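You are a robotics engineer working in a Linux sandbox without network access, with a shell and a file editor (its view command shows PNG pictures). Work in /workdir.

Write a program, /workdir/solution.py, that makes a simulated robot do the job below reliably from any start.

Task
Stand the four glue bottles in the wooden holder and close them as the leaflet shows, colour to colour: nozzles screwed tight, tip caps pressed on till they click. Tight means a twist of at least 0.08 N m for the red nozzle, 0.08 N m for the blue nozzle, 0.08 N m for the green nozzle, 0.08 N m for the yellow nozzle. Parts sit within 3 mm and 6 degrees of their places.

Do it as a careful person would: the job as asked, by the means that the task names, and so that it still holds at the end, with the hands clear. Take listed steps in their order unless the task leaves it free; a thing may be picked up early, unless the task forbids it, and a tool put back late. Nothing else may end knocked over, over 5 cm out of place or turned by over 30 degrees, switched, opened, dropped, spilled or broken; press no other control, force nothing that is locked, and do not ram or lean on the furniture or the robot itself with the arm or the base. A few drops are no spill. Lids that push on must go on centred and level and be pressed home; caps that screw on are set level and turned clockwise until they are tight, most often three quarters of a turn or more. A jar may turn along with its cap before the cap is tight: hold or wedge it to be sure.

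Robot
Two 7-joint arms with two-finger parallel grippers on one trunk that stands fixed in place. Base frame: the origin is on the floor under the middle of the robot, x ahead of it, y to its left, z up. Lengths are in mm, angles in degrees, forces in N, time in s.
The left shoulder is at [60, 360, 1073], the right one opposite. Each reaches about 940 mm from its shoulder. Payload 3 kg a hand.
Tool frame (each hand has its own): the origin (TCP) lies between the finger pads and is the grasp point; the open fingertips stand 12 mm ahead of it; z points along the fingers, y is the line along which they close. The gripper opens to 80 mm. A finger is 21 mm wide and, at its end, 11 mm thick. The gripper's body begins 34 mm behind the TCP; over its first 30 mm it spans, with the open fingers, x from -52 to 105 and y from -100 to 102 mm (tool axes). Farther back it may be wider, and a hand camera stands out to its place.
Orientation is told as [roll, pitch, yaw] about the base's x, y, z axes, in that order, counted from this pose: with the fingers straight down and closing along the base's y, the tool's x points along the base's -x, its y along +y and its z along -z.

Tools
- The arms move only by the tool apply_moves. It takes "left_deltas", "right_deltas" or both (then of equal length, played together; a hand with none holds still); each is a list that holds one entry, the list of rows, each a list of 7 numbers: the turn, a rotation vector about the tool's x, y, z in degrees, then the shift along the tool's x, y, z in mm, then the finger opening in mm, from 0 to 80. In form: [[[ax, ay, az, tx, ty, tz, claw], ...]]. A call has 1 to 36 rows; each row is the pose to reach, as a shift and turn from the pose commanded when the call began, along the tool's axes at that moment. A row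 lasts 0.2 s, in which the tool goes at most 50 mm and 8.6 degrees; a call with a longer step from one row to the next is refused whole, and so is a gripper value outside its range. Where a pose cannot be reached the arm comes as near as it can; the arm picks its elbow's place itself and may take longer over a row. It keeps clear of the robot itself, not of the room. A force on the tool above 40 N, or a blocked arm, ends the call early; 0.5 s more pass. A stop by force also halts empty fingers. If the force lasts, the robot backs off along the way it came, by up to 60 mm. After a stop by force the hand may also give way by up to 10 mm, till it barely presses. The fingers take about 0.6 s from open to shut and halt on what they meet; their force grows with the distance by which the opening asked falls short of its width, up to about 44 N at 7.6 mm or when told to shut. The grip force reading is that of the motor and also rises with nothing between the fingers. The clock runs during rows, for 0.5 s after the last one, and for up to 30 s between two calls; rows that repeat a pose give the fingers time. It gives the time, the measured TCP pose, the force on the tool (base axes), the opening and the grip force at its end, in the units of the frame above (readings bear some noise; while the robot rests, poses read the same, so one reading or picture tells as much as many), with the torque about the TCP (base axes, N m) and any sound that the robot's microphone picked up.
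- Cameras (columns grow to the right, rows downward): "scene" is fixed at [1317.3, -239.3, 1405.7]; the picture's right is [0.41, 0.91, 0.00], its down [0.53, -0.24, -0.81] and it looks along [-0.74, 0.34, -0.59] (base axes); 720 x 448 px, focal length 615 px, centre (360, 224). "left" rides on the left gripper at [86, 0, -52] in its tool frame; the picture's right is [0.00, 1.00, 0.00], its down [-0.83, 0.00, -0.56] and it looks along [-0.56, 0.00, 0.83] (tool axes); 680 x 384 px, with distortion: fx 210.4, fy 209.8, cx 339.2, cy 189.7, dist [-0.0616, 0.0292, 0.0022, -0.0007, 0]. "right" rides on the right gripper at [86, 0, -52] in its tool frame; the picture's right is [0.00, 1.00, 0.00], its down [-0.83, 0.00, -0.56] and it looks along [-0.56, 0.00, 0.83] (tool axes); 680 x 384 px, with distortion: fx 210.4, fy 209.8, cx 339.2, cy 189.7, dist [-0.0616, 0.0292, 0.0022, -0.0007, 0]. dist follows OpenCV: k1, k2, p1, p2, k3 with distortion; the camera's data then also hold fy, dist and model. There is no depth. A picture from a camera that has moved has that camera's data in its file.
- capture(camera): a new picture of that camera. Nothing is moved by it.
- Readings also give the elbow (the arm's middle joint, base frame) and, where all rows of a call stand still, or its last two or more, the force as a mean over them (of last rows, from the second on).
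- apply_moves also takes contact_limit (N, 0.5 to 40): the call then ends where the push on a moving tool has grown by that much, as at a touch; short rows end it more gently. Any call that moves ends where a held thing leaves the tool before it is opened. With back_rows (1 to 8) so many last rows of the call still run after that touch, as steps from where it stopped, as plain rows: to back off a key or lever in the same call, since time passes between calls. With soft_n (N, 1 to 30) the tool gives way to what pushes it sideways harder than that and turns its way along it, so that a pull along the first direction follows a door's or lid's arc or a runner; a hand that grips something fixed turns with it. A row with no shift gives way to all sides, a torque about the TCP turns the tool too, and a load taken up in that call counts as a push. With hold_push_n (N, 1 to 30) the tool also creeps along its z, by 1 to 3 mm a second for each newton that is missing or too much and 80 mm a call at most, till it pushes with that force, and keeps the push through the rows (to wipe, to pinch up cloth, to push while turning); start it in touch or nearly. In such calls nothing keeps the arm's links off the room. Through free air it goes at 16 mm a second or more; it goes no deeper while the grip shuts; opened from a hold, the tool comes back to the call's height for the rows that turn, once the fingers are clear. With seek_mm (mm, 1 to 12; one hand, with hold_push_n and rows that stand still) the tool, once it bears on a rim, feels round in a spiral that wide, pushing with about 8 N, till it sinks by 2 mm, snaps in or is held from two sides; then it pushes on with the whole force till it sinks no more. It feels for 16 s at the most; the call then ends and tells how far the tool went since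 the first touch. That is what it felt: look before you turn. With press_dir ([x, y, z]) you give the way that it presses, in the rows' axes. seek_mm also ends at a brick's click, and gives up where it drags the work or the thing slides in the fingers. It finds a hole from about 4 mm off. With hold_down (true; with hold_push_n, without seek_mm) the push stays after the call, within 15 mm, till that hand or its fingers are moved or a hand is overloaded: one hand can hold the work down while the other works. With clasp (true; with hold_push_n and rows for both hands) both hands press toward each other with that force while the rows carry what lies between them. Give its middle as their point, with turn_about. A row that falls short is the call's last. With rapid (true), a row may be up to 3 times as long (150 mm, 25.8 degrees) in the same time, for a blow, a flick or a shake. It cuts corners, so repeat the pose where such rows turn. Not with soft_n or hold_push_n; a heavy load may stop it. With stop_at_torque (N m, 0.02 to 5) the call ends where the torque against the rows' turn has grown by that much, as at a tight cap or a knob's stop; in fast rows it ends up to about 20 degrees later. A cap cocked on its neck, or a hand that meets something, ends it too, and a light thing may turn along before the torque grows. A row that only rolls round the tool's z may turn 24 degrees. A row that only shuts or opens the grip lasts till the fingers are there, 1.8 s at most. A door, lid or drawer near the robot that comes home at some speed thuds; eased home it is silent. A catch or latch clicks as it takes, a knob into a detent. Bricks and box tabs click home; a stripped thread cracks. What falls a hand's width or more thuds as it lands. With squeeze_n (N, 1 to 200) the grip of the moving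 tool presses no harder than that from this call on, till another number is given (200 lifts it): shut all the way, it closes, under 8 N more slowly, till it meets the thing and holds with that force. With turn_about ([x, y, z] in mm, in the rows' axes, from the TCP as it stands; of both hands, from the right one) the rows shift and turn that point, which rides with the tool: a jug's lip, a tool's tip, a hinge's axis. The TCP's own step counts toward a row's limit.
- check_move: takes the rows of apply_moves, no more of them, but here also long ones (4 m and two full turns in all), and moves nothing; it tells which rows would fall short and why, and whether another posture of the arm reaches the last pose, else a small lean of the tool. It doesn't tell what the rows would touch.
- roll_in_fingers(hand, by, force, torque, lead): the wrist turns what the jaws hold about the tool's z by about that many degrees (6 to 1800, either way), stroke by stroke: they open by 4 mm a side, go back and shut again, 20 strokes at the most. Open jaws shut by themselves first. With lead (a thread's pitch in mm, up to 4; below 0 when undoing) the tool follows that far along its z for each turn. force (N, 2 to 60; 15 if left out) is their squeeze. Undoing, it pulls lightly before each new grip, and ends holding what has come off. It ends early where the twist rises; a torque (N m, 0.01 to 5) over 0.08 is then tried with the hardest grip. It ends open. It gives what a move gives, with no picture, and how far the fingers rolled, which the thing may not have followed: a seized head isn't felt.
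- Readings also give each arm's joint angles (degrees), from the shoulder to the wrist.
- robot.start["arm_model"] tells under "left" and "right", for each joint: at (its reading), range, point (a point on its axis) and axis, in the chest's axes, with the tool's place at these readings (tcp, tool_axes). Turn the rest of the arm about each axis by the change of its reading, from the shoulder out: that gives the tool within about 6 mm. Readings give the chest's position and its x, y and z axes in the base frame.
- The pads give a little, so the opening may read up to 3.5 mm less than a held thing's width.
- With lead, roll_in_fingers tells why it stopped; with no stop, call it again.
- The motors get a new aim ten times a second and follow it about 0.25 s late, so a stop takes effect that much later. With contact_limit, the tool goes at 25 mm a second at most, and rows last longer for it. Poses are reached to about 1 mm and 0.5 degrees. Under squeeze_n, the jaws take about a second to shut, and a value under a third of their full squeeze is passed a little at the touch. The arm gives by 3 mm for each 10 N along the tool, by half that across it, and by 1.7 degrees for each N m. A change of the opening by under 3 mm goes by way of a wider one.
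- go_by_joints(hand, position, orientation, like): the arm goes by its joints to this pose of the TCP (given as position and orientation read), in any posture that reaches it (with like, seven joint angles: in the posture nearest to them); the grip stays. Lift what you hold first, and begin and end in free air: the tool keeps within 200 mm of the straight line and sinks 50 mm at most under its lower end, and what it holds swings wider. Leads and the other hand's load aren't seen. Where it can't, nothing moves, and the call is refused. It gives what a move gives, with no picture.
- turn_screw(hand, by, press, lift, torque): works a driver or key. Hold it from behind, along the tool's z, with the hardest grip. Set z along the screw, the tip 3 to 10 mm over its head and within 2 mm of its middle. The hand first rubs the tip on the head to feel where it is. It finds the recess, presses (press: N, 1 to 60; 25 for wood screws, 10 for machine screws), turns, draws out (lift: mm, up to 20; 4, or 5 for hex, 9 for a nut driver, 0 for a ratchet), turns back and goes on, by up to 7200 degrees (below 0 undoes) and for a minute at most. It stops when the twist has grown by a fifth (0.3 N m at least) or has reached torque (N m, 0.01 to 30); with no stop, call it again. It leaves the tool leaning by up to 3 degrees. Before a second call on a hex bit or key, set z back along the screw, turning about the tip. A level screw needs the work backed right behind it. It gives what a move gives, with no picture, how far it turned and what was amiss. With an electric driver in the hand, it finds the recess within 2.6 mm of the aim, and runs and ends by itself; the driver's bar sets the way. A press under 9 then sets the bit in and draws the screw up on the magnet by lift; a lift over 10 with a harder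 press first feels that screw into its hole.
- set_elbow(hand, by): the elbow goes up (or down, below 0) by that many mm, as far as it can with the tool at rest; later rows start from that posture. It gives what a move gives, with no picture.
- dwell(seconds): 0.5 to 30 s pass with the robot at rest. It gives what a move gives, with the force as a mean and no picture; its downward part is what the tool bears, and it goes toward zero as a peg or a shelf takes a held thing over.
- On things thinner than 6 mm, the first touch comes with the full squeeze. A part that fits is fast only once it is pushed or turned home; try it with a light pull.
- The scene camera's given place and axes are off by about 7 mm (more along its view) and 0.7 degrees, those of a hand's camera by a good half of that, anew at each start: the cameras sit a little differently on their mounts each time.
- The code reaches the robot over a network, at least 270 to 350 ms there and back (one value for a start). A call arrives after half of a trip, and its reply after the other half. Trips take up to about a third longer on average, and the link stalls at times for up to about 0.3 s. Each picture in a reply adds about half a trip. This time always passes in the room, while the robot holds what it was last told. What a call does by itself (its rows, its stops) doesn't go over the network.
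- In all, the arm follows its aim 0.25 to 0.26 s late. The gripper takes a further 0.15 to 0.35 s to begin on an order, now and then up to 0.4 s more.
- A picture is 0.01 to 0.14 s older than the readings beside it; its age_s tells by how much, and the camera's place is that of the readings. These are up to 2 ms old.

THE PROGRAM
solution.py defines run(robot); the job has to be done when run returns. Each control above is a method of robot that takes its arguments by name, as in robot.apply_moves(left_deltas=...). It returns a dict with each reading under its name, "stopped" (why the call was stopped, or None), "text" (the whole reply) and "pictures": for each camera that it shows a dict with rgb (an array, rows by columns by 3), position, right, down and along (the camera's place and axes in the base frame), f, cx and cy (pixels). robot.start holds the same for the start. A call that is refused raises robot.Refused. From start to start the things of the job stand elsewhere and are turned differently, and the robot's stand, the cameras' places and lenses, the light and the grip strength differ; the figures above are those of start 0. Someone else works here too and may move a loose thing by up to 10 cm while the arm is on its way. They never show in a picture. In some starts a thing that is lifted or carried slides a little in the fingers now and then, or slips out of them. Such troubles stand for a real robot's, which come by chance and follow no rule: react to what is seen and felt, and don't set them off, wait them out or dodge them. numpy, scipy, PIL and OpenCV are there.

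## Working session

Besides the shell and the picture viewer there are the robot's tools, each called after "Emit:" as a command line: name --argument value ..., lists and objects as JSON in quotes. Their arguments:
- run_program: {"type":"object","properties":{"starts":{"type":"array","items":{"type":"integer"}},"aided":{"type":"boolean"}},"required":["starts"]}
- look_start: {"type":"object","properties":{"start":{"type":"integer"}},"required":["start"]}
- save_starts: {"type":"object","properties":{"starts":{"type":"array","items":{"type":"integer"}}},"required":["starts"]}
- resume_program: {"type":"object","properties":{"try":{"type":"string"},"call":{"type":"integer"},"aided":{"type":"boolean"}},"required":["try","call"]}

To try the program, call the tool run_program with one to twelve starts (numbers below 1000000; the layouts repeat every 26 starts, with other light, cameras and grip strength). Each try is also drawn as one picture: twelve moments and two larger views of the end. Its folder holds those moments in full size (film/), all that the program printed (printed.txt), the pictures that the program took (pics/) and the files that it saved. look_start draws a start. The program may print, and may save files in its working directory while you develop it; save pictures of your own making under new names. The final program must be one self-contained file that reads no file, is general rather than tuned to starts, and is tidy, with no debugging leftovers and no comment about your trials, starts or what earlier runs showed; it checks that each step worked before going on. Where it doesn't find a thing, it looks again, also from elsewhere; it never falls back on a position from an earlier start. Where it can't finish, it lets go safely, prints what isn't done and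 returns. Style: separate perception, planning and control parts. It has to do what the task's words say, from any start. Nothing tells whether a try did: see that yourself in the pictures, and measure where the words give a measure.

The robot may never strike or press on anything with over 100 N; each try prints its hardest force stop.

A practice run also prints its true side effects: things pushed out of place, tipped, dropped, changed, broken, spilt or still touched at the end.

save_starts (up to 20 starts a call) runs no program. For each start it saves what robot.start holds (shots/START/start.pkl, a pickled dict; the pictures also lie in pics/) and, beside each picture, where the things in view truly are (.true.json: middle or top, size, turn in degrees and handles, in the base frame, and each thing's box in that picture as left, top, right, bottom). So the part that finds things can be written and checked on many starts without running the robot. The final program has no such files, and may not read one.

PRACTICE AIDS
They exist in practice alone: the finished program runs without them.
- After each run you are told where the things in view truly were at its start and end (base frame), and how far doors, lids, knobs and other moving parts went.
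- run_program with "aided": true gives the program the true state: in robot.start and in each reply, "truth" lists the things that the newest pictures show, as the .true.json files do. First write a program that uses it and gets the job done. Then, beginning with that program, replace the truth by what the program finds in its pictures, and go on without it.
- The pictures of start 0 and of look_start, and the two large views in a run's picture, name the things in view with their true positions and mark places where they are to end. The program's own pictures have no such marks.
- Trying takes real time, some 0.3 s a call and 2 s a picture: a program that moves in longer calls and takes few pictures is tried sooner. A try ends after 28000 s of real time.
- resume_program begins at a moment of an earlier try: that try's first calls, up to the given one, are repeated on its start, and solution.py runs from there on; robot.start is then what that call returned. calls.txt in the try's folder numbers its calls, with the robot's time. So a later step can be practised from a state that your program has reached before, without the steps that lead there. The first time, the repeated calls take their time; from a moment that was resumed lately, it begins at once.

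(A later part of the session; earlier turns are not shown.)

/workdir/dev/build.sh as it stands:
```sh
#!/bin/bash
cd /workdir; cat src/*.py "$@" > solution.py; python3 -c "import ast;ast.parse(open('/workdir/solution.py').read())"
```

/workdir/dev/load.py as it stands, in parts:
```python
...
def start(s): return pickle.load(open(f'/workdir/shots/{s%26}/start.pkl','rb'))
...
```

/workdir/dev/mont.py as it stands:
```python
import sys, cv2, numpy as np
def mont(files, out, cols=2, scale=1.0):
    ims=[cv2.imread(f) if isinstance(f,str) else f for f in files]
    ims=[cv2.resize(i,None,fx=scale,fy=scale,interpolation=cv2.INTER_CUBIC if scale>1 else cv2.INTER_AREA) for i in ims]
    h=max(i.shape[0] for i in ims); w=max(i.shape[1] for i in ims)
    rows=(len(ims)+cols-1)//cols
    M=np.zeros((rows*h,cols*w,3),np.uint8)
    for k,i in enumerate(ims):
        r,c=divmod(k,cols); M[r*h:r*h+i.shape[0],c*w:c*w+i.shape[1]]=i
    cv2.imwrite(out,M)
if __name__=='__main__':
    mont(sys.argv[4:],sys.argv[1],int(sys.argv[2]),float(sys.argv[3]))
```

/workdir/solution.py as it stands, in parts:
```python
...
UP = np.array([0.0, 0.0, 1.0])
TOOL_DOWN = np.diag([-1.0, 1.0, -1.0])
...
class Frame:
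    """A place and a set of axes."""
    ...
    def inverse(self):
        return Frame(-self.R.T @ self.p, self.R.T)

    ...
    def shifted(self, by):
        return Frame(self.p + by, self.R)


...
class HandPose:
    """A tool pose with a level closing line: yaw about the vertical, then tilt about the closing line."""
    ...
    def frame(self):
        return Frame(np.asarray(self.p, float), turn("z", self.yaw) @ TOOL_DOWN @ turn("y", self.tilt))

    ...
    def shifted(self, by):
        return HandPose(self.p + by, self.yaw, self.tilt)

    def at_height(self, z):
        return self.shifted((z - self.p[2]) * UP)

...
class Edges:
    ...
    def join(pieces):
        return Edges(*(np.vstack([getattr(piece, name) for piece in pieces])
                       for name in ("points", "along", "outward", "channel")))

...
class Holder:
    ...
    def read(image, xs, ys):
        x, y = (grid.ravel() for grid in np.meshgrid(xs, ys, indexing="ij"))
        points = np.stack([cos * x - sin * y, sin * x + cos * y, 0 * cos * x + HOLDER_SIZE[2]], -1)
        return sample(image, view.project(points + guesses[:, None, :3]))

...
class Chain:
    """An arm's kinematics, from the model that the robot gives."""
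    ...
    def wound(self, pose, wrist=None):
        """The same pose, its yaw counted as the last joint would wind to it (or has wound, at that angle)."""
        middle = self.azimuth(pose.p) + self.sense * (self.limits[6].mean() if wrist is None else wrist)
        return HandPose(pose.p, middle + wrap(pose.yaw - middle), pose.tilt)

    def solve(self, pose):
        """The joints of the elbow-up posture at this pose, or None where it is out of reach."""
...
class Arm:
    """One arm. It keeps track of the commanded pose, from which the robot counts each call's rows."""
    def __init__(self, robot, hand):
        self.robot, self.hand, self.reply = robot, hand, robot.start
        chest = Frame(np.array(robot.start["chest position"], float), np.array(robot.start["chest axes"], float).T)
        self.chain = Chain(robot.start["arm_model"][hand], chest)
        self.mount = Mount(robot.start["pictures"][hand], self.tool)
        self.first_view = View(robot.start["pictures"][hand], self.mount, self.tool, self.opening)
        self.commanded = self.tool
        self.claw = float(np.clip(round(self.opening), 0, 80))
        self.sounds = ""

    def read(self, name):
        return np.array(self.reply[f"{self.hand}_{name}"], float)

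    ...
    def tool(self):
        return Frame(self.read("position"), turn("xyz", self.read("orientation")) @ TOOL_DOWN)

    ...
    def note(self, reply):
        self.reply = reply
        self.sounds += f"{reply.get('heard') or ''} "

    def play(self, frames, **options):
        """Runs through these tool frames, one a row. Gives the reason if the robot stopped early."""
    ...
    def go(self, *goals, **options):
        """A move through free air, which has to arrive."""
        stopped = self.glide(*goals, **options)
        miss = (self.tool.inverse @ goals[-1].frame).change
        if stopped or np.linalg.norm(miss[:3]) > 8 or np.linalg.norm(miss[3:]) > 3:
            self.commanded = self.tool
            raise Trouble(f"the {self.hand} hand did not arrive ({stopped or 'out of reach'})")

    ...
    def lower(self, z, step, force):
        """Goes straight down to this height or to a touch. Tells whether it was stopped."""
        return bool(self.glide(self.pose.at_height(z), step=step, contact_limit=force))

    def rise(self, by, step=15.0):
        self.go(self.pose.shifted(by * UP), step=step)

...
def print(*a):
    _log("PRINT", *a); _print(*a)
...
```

View /tmp/a.png

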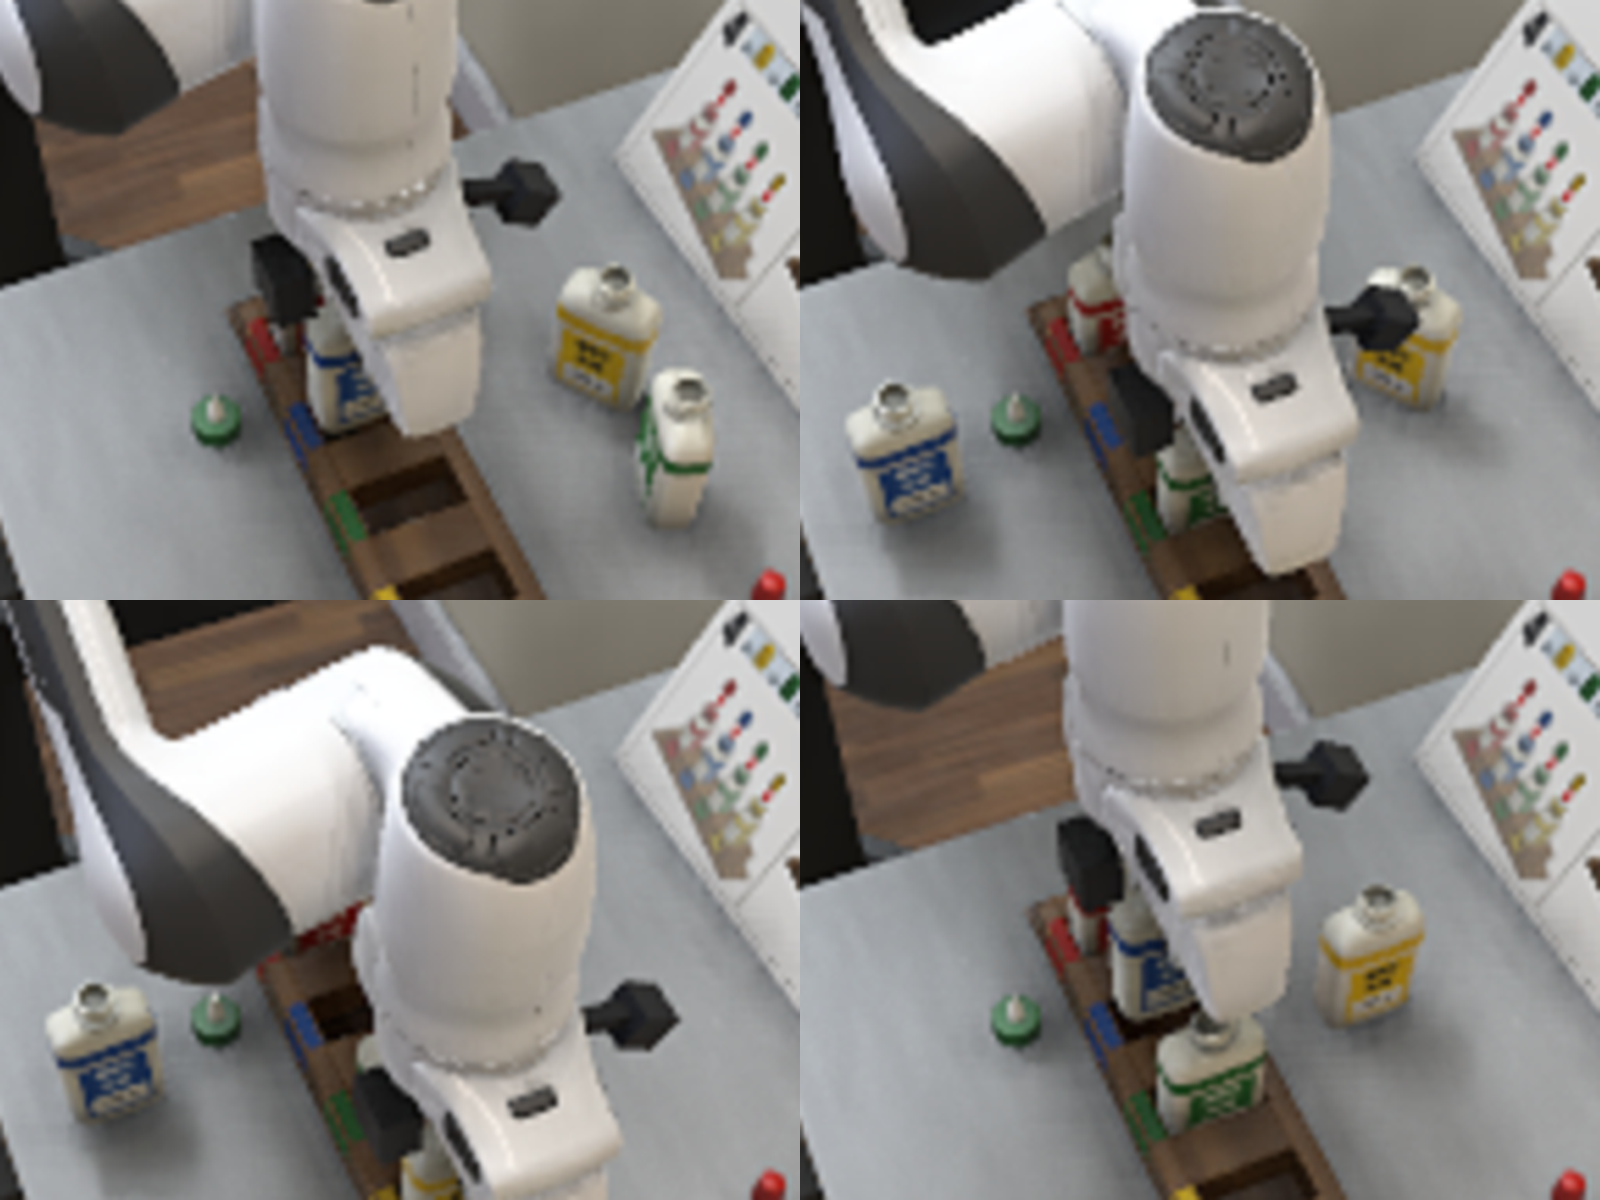

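```bash
cd /workdir; cat > dev/x_probe.py <<'EOF'


def run(robot):
    np.set_printoptions(precision=1, suppress=True, linewidth=200)
    out = open("log.txt", "w")
    def log(*a): out.write(" ".join(map(str, a)) + "\n"); out.flush()
    L = Arm.__new__(Arm)
    import pickle
    st = pickle.load(open("/workdir/shots/5/start.pkl", "rb")) if False else None
    L.robot, L.hand, L.reply = robot, "left", robot.start
    log(list(robot.start.keys()))
    chest = Frame(np.array(robot.start["chest position"], float), np.array(robot.start["chest axes"], float).T)
    L.chain = Chain(robot.start["arm_model"]["left"] if "arm_model" in robot.start else MODEL, chest)
    L.commanded, L.claw, L.sounds = L.tool, 45.0, ""
    def hop(pose):
        pose = L.chain.wound(pose); like = L.chain.solve(pose); t = L.reply["time_s"]
        rpy = Rotation.from_matrix(pose.frame.R @ TOOL_DOWN).as_euler("xyz", degrees=True)
        try:
            L.note(robot.go_by_joints(hand="left", position=list(map(float, pose.p)), orientation=list(map(float, rpy)), like=list(map(float, like))))
            L.commanded = pose.frame
            log("hop", pose.p, pose.yaw, "dt", round(L.reply["time_s"] - t, 1), L.tool.p - pose.p, L.read("joint angles"), like, L.reply["stopped"])
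            return True
        except robot.Refused as e:
            log("refused", e); return False
    L.rise(150)
    log(L.read("joint angles"))
    if not hop(HandPose(L.tool.p, -90.0)):
        hop(L.chain.rest)
    log(L.reply["text"])
    hop(L.chain.rest)
    hop(HandPose(np.array([700, 40, 960.]), -50.0))
    hop(HandPose(np.array([520, 160, 930.]), -90.0))
    neck = np.array([519.7, 159.5, 0])
    def probe(yaw, px, py, op, fast):
        L.claw = op
        pose = HandPose(np.zeros(3), yaw)
        pose = pose.shifted(neck - pose.frame((px, py, 0)))
        L.go(L.pose.at_height(875), pose.at_height(875), pose.at_height(fast))
        if abs(L.opening - op) > 3: L.play([L.commanded] * 3)
        s = L.lower(793, 2.5, 3.0)
        q = L.tool.inverse(neck + 854 * UP)
        log("probe", yaw, px, py, "op", L.opening, "->", q, s, L.read("force"), L.read("joint angles").round())
    for py in (-45, -54, -64, -75, -90, -105, -113, 45, 54, 64, 75, 90, 105, 113):
        probe(-90, 0, py, 29.5, 866 if abs(py) < 50 else 846)
    for op, py in ((0, 64), (0, 45), (45, 64), (45, 85), (80, 90)):
        probe(-90, 0, py, op, 866 if py < 50 else 846)
    for px in (22, 30, 36, 42, -22, -30, -36, -42):
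        probe(-90, px, 64, 29.5, 846)
    for px, py in ((0, 0), (26, 0), (36, 0), (55, 0), (75, 0), (95, 0), (110, 0), (118, 0), (86, 25), (86, 34), (86, -25), (86, -34), (50, 25), (50, -25)):
        probe(-180, px, py, 60, 846)
    for px, py in ((-35, 0), (-55, 0), (-65, 0), (-48, 25), (-48, -25), (-48, 35), (-48, -35)):
        probe(0, px, py, 60, 846)
    L.rise(100)
EOF
python3 - <<'EOF'
import pickle
s=pickle.load(open('/workdir/shots/5/start.pkl','rb'))
import numpy as np
m={k:(np.array(v).tolist()) for k,v in s['arm_model']['left'].items()}
open('/workdir/dev/x_model.py','w').write('\nMODEL='+repr(m)+'\n')
print(np.round(m['range']))
EOF
dev/build.sh dev/x_model.py dev/x_probe.py; ls -la --time-style=full-iso runs/011_start*/calls.txt runs/011_start*/solution.py
```

```text
[[-164.  164.]
 [ -99.   99.]
 [-164.  164.]
 [   6.  174.]
 [-164.  164.]
 [ -33.  179.]
 [-209.  119.]]
-rw-r--r-- 1 agent agent   534 1970-01-01 00:00:00.000000000 +0000 runs/011_start0/calls.txt
-rw-r--r-- 1 agent agent 32358 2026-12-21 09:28:04.962789847 +0000 runs/011_start0/solution.py
-rw-r--r-- 1 agent agent   534 1970-01-01 00:00:00.000000000 +0000 runs/011_start4/calls.txt
-rw-r--r-- 1 agent agent 32358 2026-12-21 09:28:05.020579772 +0000 runs/011_start4/solution.py
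-rw-r--r-- 1 agent agent   533 1970-01-01 00:00:00.000000000 +0000 runs/011_start6/calls.txt
-rw-r--r-- 1 agent agent 32358 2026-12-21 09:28:05.111837893 +0000 runs/011_start6/solution.py
```

Emit:
resume_program --try "013_start5" --call 45

```text
start 5: the program ran to its end; ended at 459 s after 115 calls; force stops 0; side effects: none; picture: runs/014_start5/film.png
truly, at the start (base frame, mm): red-labelled glue bottle middle [772.0, 41.0, 793.0], turned 129.0 degrees; blue-labelled glue bottle middle [562.0, 15.0, 793.0], turned -60.0 degrees; green-labelled glue bottle middle [682.0, 306.0, 793.0], turned -20.0 degrees; yellow-labelled glue bottle middle [601.0, 305.0, 793.0], turned 36.0 degrees; red nozzle middle [530.0, 240.0, 757.0], turned -47.0 degrees; red tip cap middle [766.0, 325.0, 752.0], turned 14.0 degrees; blue nozzle middle [796.0, 253.0, 757.0], turned -51.0 degrees; blue tip cap middle [687.0, 50.0, 752.0], turned -155.0 degrees; green nozzle middle [542.0, 83.0, 757.0], turned 89.0 degrees; green tip cap middle [443.0, 236.0, 752.0], turned -151.0 degrees; yellow nozzle middle [660.0, -28.0, 757.0], turned -164.0 degrees; yellow tip cap middle [715.0, -28.0, 752.0], turned -112.0 degrees; glue bottle leaflet middle [656.0, 500.0, 873.0], turned 2.0 degrees
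truly, at the end (base frame, mm): red-labelled glue bottle middle [519.0, 159.0, 801.0], turned 90.0 degrees; blue-labelled glue bottle middle [562.0, 15.0, 793.0], turned -60.0 degrees; green-labelled glue bottle middle [682.0, 306.0, 793.0], turned -20.0 degrees; yellow-labelled glue bottle middle [601.0, 305.0, 793.0], turned 36.0 degrees; red nozzle middle [530.0, 240.0, 757.0], turned -47.0 degrees; red tip cap middle [766.0, 325.0, 752.0], turned 14.0 degrees; blue nozzle middle [796.0, 253.0, 757.0], turned -51.0 degrees; blue tip cap middle [687.0, 50.0, 752.0], turned -155.0 degrees; green nozzle middle [542.0, 83.0, 757.0], turned 89.0 degrees; green tip cap middle [443.0, 236.0, 752.0], turned -151.0 degrees; yellow nozzle middle [660.0, -28.0, 757.0], turned -164.0 degrees; yellow tip cap middle [715.0, -28.0, 752.0], turned -112.0 degrees; glue bottle leaflet middle [656.0, 500.0, 873.0], turned 2.0 degrees; yellow pouch bundle middle [885.0, 180.0, 748.0], turned -4.0 degrees
```

```bash
cd /workdir; cut -c1-260 runs/014_start5/log.txt
```

```text
['stopped', 'text', 'time_s', 'left_position', 'left_orientation', 'left_force', 'left_moment', 'left_opening', 'left_grip_force', 'left_joint angles', 'left_elbow', 'right_position', 'right_orientation', 'right_force', 'right_moment', 'right_opening', 'right_
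[-63.1 -34.4  80.3 129.   37.7  63.5 -94.1]
hop [ 520.   159.8 1021.7] -90.0 dt 3.5 [0.2 0.  0.2] [ 22.5  -4.4   1.  131.4   0.1  53.1 -66.6] [ 23.5  -4.5   0.  131.6   0.   52.9 -66.5] None
time_s: 132.8
left_position: [520.2, 159.8, 1021.9]
left_orientation: [-0.1, 0.1, -90.1]
left_force: [0.1, -0.4, -0.6]
left_moment: [0.03, 0.01, 0.02]
left_opening: 44.5
left_grip_force: 0.0
left_joint angles: [22.5, -4.4, 1.0, 131.4, 0.1, 53.1, -66.6]
left_elbow: [111.6, 334.3, 1391.9]
right_position: [389.4, -360.1, 1262.9]
right_orientation: [0.1, 0.0, -0.2]
right_force: [0.2, 0.0, -0.3]
right_moment: [0.01, 0.01, 0.0]
right_opening: 79.8
right_grip_force: 0.0
right_joint angles: [-36.5, -44.5, 22.4, 126.2, 15.6, 95.9, -18.3]
right_elbow: [-58.9, -232.9, 1353.5]
chest position: [0.4, 0.1, 1073.1]
chest axes: [[1.0, -0.0001, 0.0], [0.0001, 1.0, 0.0], [0.0, 0.0, 1.0]]
hop [ 390.3  360.1 1263.1] 0.0 dt 2.7 [-0.1  0.   0.3] [ -0.6 -39.6   0.3 126.8   0.4  92.7  -0.1] [ -0.  -39.5   0.  126.8   0.   92.7  -0. ] None
hop [700.  40. 960.] -50.0 dt 3.3 [ 0.  -0.3 -0.2] [ 26.8  35.8  -0.4  83.2   0.3  61.1 -23.6] [ 26.6  35.7   0.   83.4  -0.   60.9 -23.4] None
hop [520. 160. 930.] -90.0 dt 2.5 [-0.6  0.4  0.1] [ 21.1   4.3   2.4 136.4  -0.4  39.2 -66.4] [ 23.5   4.4   0.  136.3   0.   39.3 -66.5] None
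probe -90 0 -45 op 29.4 -> [ -0.2 -45.4  -4.2] True [-0.3 -0.3  0.6] [ 20.  20.   2. 129.  -1.  31. -68.]
probe -90 0 -54 op 29.6 -> [ -0.4 -53.6 -23.3] True [ 0.7 -0.2  0.1] [ 19.  23.   2. 127.  -2.  30. -68.]
probe -90 0 -64 op 29.6 -> [  0.3 -65.  -23.3] True [-0.2 -0.2  0.1] [ 18.  25.   3. 125.  -2.  31. -68.]
probe -90 0 -75 op 29.6 -> [  0.5 -74.6 -24.1] True [ 0.4  0.2 -0.2] [ 18.  26.   3. 123.  -2.  31. -67.]
probe -90 0 -90 op 29.6 -> [  0.1 -89.7 -29.3] True [ 0.3 -0.2  0.7] [ 17.  28.   3. 119.  -3.  32. -68.]
probe -90 0 -105 op 29.6 -> [   0.1 -104.5  -34.3] True [-0.5 -0.2  0.5] [ 16.  31.   4. 116.  -4.  33. -68.]
probe -90 0 -113 op 29.6 -> [  -0.5 -113.   -61.2] False [ 0.8 -0.4  0.4] [ 15.  35.   4. 114.  -4.  32. -68.]
probe -90 0 45 op 29.6 -> [-0.3 44.9 -3.9] True [ 0.4  0.4 -0.3] [ 17.  10.   8. 145.  -4.  25. -61.]
probe -90 0 54 op 29.6 -> [ -0.3  53.9 -30.2] True [ 0.4 -0.3  0.9] [ 17.  14.   8. 146.  -6.  21. -59.]
probe -90 0 64 op 29.6 -> [ -0.3  64.  -30.2] True [0.5 0.5 0.1] [ 17.  12.   9. 148.  -4.  20. -60.]
probe -90 0 75 op 29.6 -> [  0.1  74.5 -31.4] True [-0.8  0.1 -0.6] [ 17.  12.  10. 150.  -6.  19. -58.]
probe -90 0 90 op 29.6 -> [  0.   90.8 -34.1] True [0.3 0.4 0.5] [ 17.  11.  10. 152.  -6.  17. -56.]
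probe -90 0 105 op 29.6 -> [  0.9 104.7 -33.9] True [-0.4 -0.2  0.3] [ 16.  10.  12. 154.  -7.  16. -56.]
probe -90 0 113 op 29.6 -> [  0.4 112.2 -53.4] True [1.  0.2 0.3] [ 17.  12.  11. 155. -10.  13. -53.]
probe -90 0 64 op 0.0 -> [ -1.9  64.5 -30.4] True [-0.6 -0.3 -0.1] [ 13.  13.  12. 148.  -8.  20. -57.]
probe -90 0 45 op 0.0 -> [  1.6  44.9 -30.3] True [-1.2 -0.2 -0.8] [ 13.  15.  12. 144.  -8.  22. -58.]
probe -90 0 64 op 45.4 -> [ -1.4  64.6 -30.3] True [-0.7  0.6  0.7] [ 12.  13.  13. 148.  -8.  20. -58.]
probe -90 0 85 op 45.4 -> [ -0.1  84.8 -33.9] True [-0.4 -0.2 -0.1] [ 12.  11.  14. 151.  -8.  18. -56.]
probe -90 0 90 op 80.0 -> [  2.   89.7 -34.1] True [-0.2  0.2 -0.2] [ 12.  11.  15. 152. -10.  18. -55.]
probe -90 22 64 op 29.2 -> [ 21.   63.8 -32. ] True [ 0.4 -0.5  0.1] [ 12.  14.  15. 146. -10.  21. -53.]
probe -90 30 64 op 29.2 -> [ 30.4  64.4 -34.2] True [1.2 0.3 0. ] [ 13.  15.  16. 145. -11.  21. -52.]
probe -90 36 64 op 29.2 -> [ 36.4  63.6 -34.1] True [-0.3  0.1  0.4] [ 13.  16.  16. 144. -12.  21. -51.]
probe -90 42 64 op 29.2 -> [ 40.6  66.  -35.4] True [-0.1  0.7 -1.3] [ 13.  16.  16. 144. -13.  21. -49.]
probe -90 -22 64 op 29.2 -> [-22.2  62.2 -32.5] True [0.3 0.4 1.7] [  7.  12.  15. 149. -10.  19. -59.]
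probe -90 -30 64 op 29.2 -> [-28.6  63.8 -34. ] True [ 0.8 -0.1  0.2] [  6.  12.  15. 150. -11.  19. -58.]
probe -90 -36 64 op 29.2 -> [-36.9  64.7 -33.9] True [ 0.2 -0.2  0. ] [  5.  12.  16. 151. -10.  18. -60.]
probe -90 -42 64 op 29.2 -> [-42.6  63.5 -43.7] True [ 0.1 -0.3 -0.1] [  5.  14.  15. 150. -11.  17. -60.]
probe -180 0 0 op 60.1 -> [ -0.6  -1.1 -34.1] True [0.8 0.2 0.5] [  -0.   21.   22.  136.  -18.   25. -143.]
probe -180 26 0 op 60.1 -> [ 27.7  -0.4 -34.2] True [ 0.5  0.  -0.4] [  -1.   18.   23.  141.  -19.   23. -142.]
probe -180 36 0 op 60.1 -> [ 36.    1.4 -34.3] True [-0.1  0.   0.6] [  -2.   17.   24.  143.  -18.   22. -142.]
probe -180 55 0 op 60.1 -> [ 54.2   0.3 -61.5] False [ 0.4 -0.4  0.7] [   1.   20.   21.  144.  -24.   18. -136.]
probe -180 75 0 op 60.1 -> [ 74.4  -0.8 -57.6] True [-0.5  0.   0.9] [   0.   18.   23.  148.  -25.   17. -134.]
probe -180 95 0 op 60.1 -> [ 95.5   0.6 -49.1] True [0.2 0.6 0.9] [  -2.   15.   26.  152.  -25.   16. -134.]
probe -180 110 0 op 60.1 -> [110.4   0.6 -60. ] False [-0.5 -0.2  0.3] [  -2.   16.   25.  153.  -29.   14. -129.]
probe -180 118 0 op 60.1 -> [117.5   0.1 -62.7] False [0.4 0.  0.3] [  -3.   16.   26.  154.  -31.   14. -127.]
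probe -180 86 25 op 60.1 -> [ 86.4  25.  -59.9] False [-0.9  0.6 -1. ] [  -9.   17.   27.  151.  -30.   16. -132.]
probe -180 86 34 op 60.1 -> [ 85.9  33.5 -61.6] False [ 0.  -0.8  0.5] [ -11.   18.   28.  152.  -32.   15. -132.]
probe -180 86 -25 op 60.1 -> [ 87.1 -24.9 -60.4] False [ 0.1 -0.5 -0.8] [  -7.   21.   31.  146.  -35.   19. -123.]
probe -180 86 -34 op 60.1 -> [ 84.2 -33.4 -61.5] False [-0.7  0.2  0. ] [  -7.   22.   32.  145.  -36.   20. -122.]
probe -180 50 25 op 60.1 -> [ 49.5  23.7 -61.5] False [-1.1  0.8  0.1] [ -14.   22.   31.  144.  -35.   20. -131.]
probe -180 50 -25 op 60.1 -> [ 49.2 -25.1 -56.3] True [ 0.6 -0.3  0.4] [ -10.   24.   34.  140.  -36.   23. -125.]
probe 0 -35 0 op 60.1 -> [-36.1  -0.1 -33.9] True [-0.1  0.3 -0.6] [  3.  17.  20. 143. -14.  22.  35.]
probe 0 -55 0 op 60.1 -> [-53.6   0.8 -45.1] True [ 0.4 -1.1  0.1] [  5.  17.  18. 145. -17.  20.  39.]
probe 0 -65 0 op 60.1 -> [-65.1  -0.  -60.7] False [-0.2 -0.4  0.3] [  7.  19.  16. 146. -19.  17.  41.]
probe 0 -48 25 op 60.1 -> [-49.2  24.7 -44.8] True [ 0.8  0.  -0.3] [  7.  19.  19. 142. -18.  21.  42.]
probe 0 -48 -25 op 60.1 -> [-47.2 -24.1 -44.9] True [0.6 1.2 0.6] [  2.  16.  18. 146. -15.  18.  34.]
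probe 0 -48 35 op 60.1 -> [-47.2  34.  -51.2] True [-0.6  0.7  0.5] [  9.  20.  18. 141. -19.  20.  43.]
probe 0 -48 -35 op 60.1 -> [-48.3 -34.3 -46.1] True [-0.5  0.3  0.5] [  2.  16.  17. 147. -15.  18.  33.]
```

```bash
cd /workdir; ls -la --time-style=full-iso runs/011_start*/ | grep -v pics | head -40; cat dev/p13.py; cat dev/load.py
```

```text
runs/011_start0/:
total 1548
drwxr-xr-x  4 agent agent    4096 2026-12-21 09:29:46.035130084 +0000 .
drwxr-xr-x 16 agent agent    4096 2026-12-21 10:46:52.879289545 +0000 ..
-rw-r--r--  1 agent agent     534 1970-01-01 00:00:00.000000000 +0000 calls.txt
drwxr-xr-x  2 agent agent    4096 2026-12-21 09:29:46.019130083 +0000 film
-rw-r--r--  1 agent agent 1524513 1970-01-01 00:00:00.000000000 +0000 film.png
-rw-r--r--  1 agent agent    2443 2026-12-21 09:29:34.567129689 +0000 printed.txt
-rw-r--r--  1 agent agent   32358 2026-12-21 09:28:04.962789847 +0000 solution.py

runs/011_start4/:
total 1640
drwxr-xr-x  4 agent agent    4096 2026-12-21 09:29:45.095130051 +0000 .
drwxr-xr-x 16 agent agent    4096 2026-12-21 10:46:52.879289545 +0000 ..
-rw-r--r--  1 agent agent     534 1970-01-01 00:00:00.000000000 +0000 calls.txt
drwxr-xr-x  2 agent agent    4096 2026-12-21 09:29:45.079130051 +0000 film
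-rw-r--r--  1 agent agent 1619308 1970-01-01 00:00:00.000000000 +0000 film.png
-rw-r--r--  1 agent agent    2433 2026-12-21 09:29:34.039129670 +0000 printed.txt
-rw-r--r--  1 agent agent   32358 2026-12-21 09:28:05.020579772 +0000 solution.py

runs/011_start6/:
total 1580
drwxr-xr-x  4 agent agent    4096 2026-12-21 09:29:41.631129932 +0000 .
drwxr-xr-x 16 agent agent    4096 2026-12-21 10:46:52.879289545 +0000 ..
-rw-r--r--  1 agent agent     533 1970-01-01 00:00:00.000000000 +0000 calls.txt
drwxr-xr-x  2 agent agent    4096 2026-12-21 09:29:41.615129932 +0000 film
-rw-r--r--  1 agent agent 1559786 1970-01-01 00:00:00.000000000 +0000 film.png
-rw-r--r--  1 agent agent    2447 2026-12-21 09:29:30.367129544 +0000 printed.txt
-rw-r--r--  1 agent agent   32358 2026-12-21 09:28:05.111837893 +0000 solution.py
from load import *
class FakeRobot:
    def __init__(s,n): s.start=start(n)
def fake_scene(s):
    h=max(filter(None,map(spot_holder,start_views(s))),key=lambda f:f[1].agreement)[0]
    H=Holder(Frame.upright(*h.frame.p[:2]+(2,2),740,round(h.frame.yaw/45)*45),h.order)
    S=Scene.__new__(Scene); S.holder=H; S.table=740.; T=truth(s)
    S.parts={(p.shape,p.colour):p for p in parts_of(T)}
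    for sh in SHAPES:
        for c in H.order: S.parts.setdefault((sh,c),Part(sh,c))
    S.boards=[Solid.around(H.frame([(u,250+z*.6+w,z) for u in (-330,700) for z in (0,400) for w in (0,6)])).down_to(740)]
    S.heaps=[Solid.box((240,-170,0),(300,210,18)).at(H.frame)]
    S.standing_room=[p.frame.p for p in S.parts.values() if p.frame]
    return S
class FakeWorker:
    def __init__(w,s): w.scene=fake_scene(s); w.arms=[Arm(FakeRobot(s),h) for h in HANDS]; w.o=[]
    def tag(w,pl,r):
        c,a,g=r; j=a.chain.solve(g.pose); gap=min(pl.room.clearance(g.pose.frame(hand_points(g.opening))),pl.room.clearance(a.chain.wrist_balls(j),WRIST_RADIUS)); e=a.chain.spare(j)
        return f"{a.hand[0]}{'W' if g.width>50 else ''}{g.pose.tilt or ''}"+(f'g{gap:.0f}' if gap<7 else '')+(f'e{e:.0f}' if e<12 else '')
    def recover(w): pass
    def move_aside(w,p):
        pl=Planner(w.scene,p); seats=pl.free_seats(); r=pl.carrying(w.arms,seats)
        if r[1] is None: w.o.append('NOASIDE'); return
        p.frame=pl.placing(r[1].chain,r[2].pose.frame.inverse@p.frame,r[2].opening,seats,r[2].pose.yaw)[1]
        w.o.append(f'ASIDE[{p} {w.tag(pl,r)} {w.scene.holder.frame.inverse(p.frame.p)[:2].round()}]')
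    def assemble(w,p):
        S=w.scene; pl=Planner(S,p); r=pl.carrying(w.arms,[S.seat(p,SET)])
        w.o.append(w.tag(pl,r) if r[1] else f'NONE[{p}]')
        p.frame=S.seat(p,HOME); p.placed=p.done=True
        if p.shape is NOZZLE and not Planner(S,p).from_above(w.arms,p.frame((0,0,14.5)),44): w.o.append('NOSCREW')
if __name__=='__main__':
  for s in map(int,sys.argv[1:]):
    w=FakeWorker(s); t=time.time(); work_through(w)
    print(s,*w.o,'%.0fs'%(time.time()-t),flush=True)
import sys,glob,json,pickle,types,os,time,re
import numpy as np, cv2
sys.path.insert(0,'/workdir/dev')
from mont import mont
np.set_printoptions(precision=2,suppress=True,linewidth=200)
os.system('cat /workdir/src/*.py > /tmp/sol.py')
sys.path.insert(0,'/tmp')
from sol import *
import sol
HAND_CAMERA = Frame(np.array([86.4, 0.0, -52.2]), turn("y", -34.2) @ turn("z", 90.0))
def pic(path):
    j=json.load(open(path[:-4]+'.json')); j['rgb']=cv2.imread(path)[...,::-1].copy(); return j
def pic_tool(p):
    axes=np.array([p["right"],p["down"],p["along"]],float).T
    return Frame(np.array(p['position'],float),Rotation.from_matrix(axes).as_matrix())@HAND_CAMERA.inverse
def truth(s):
    T={}
    for c in ['scene','left','right']:
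        for t in json.load(open(f'/workdir/shots/{s%26}/pics/000_{c}.true.json'))['things']: T[t['name']]=t
    return T
def start(s): return pickle.load(open(f'/workdir/shots/{s%26}/start.pkl','rb'))
def start_views(s):
    d=start(s)['pictures']
    return [View(d[c],Mount(d[c],pic_tool(d[c])),pic_tool(d[c]),80) for c in HANDS]
def run_views(d,mounts=None,opening=80):
    V=[]; mounts=mounts or {}
    D=[np.array(m.split(),float) for m in re.findall(r'cam \[([^\]]*)\]',open(f'/workdir/runs/{d}/printed.txt').read())]
    for f in sorted(glob.glob(f'/workdir/runs/{d}/pics/*.png')):
        c=f[:-4].split('_')[-1]
        if c=='scene': continue
        p=pic(f); tool=pic_tool(p)
        if c not in mounts: mounts[c]=Mount(p,tool)
        name=os.path.basename(f)[:-4]
        if D and not name.startswith('000'): tool=tool@Frame.step(-D.pop(0))
        v=View(p,mounts[c],tool,opening); v.name=name; v.hand=c; V.append(v)
    return V,mounts
def calibrated(d):
    V,M=run_views(d)
    fn=f'/tmp/cal_{d}.pkl'
    if os.path.exists(fn):
        hp,hy,order,E=pickle.load(open(fn,'rb'))
        for c in E: M[c].error=Frame.step(E[c])
        return V,M,Holder(Frame.upright(*hp,hy),order)
    holder=calibrate(V)
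    pickle.dump((holder.frame.p,holder.frame.yaw,holder.order,{c:M[c].error.change for c in M}),open(fn,'wb'))
    return V,M,holder
def parts_of(T):
    P=[]
    for n,t in T.items():
        for k,S in (('labelled',BOTTLE),('nozzle',NOZZLE),('tip cap',CAP)):
            if k in n: P.append(Part(S,n.replace('-',' ').split()[0],Frame.upright(*t['centre'][:2],t['foot_top_z'][0],t['yaw'])))
    return P
def crop(view,part,frame=None,size=60,out=300,trace=None,gain=1.3):
    frame=frame or part.frame
    uv=view.project(frame(part.shape.seams)); c=(uv.min(0)+uv.max(0))/2; size=max(np.ptp(uv,axis=0).max()*1.25,20)
    s=out/size; A=np.array([[s,0,out/2-s*c[0]],[0,s,out/2-s*c[1]]])
    im=cv2.warpAffine(np.clip(view.rgb[...,::-1]*gain,0,255).astype(np.uint8),A,(out,out),flags=cv2.INTER_CUBIC)
    e=part.edges(frame.inverse(view.camera.p))
    for p in view.project(frame(e.points))*s+A[:,2]: cv2.circle(im,tuple(int(x*8) for x in p),8,(255,0,255),-1,cv2.LINE_AA,3)
    if trace is not None:
        for p in trace.found*s+A[:,2]: cv2.circle(im,tuple(int(x*8) for x in p),6,(255,255,0),-1,cv2.LINE_AA,3)
    return im
```

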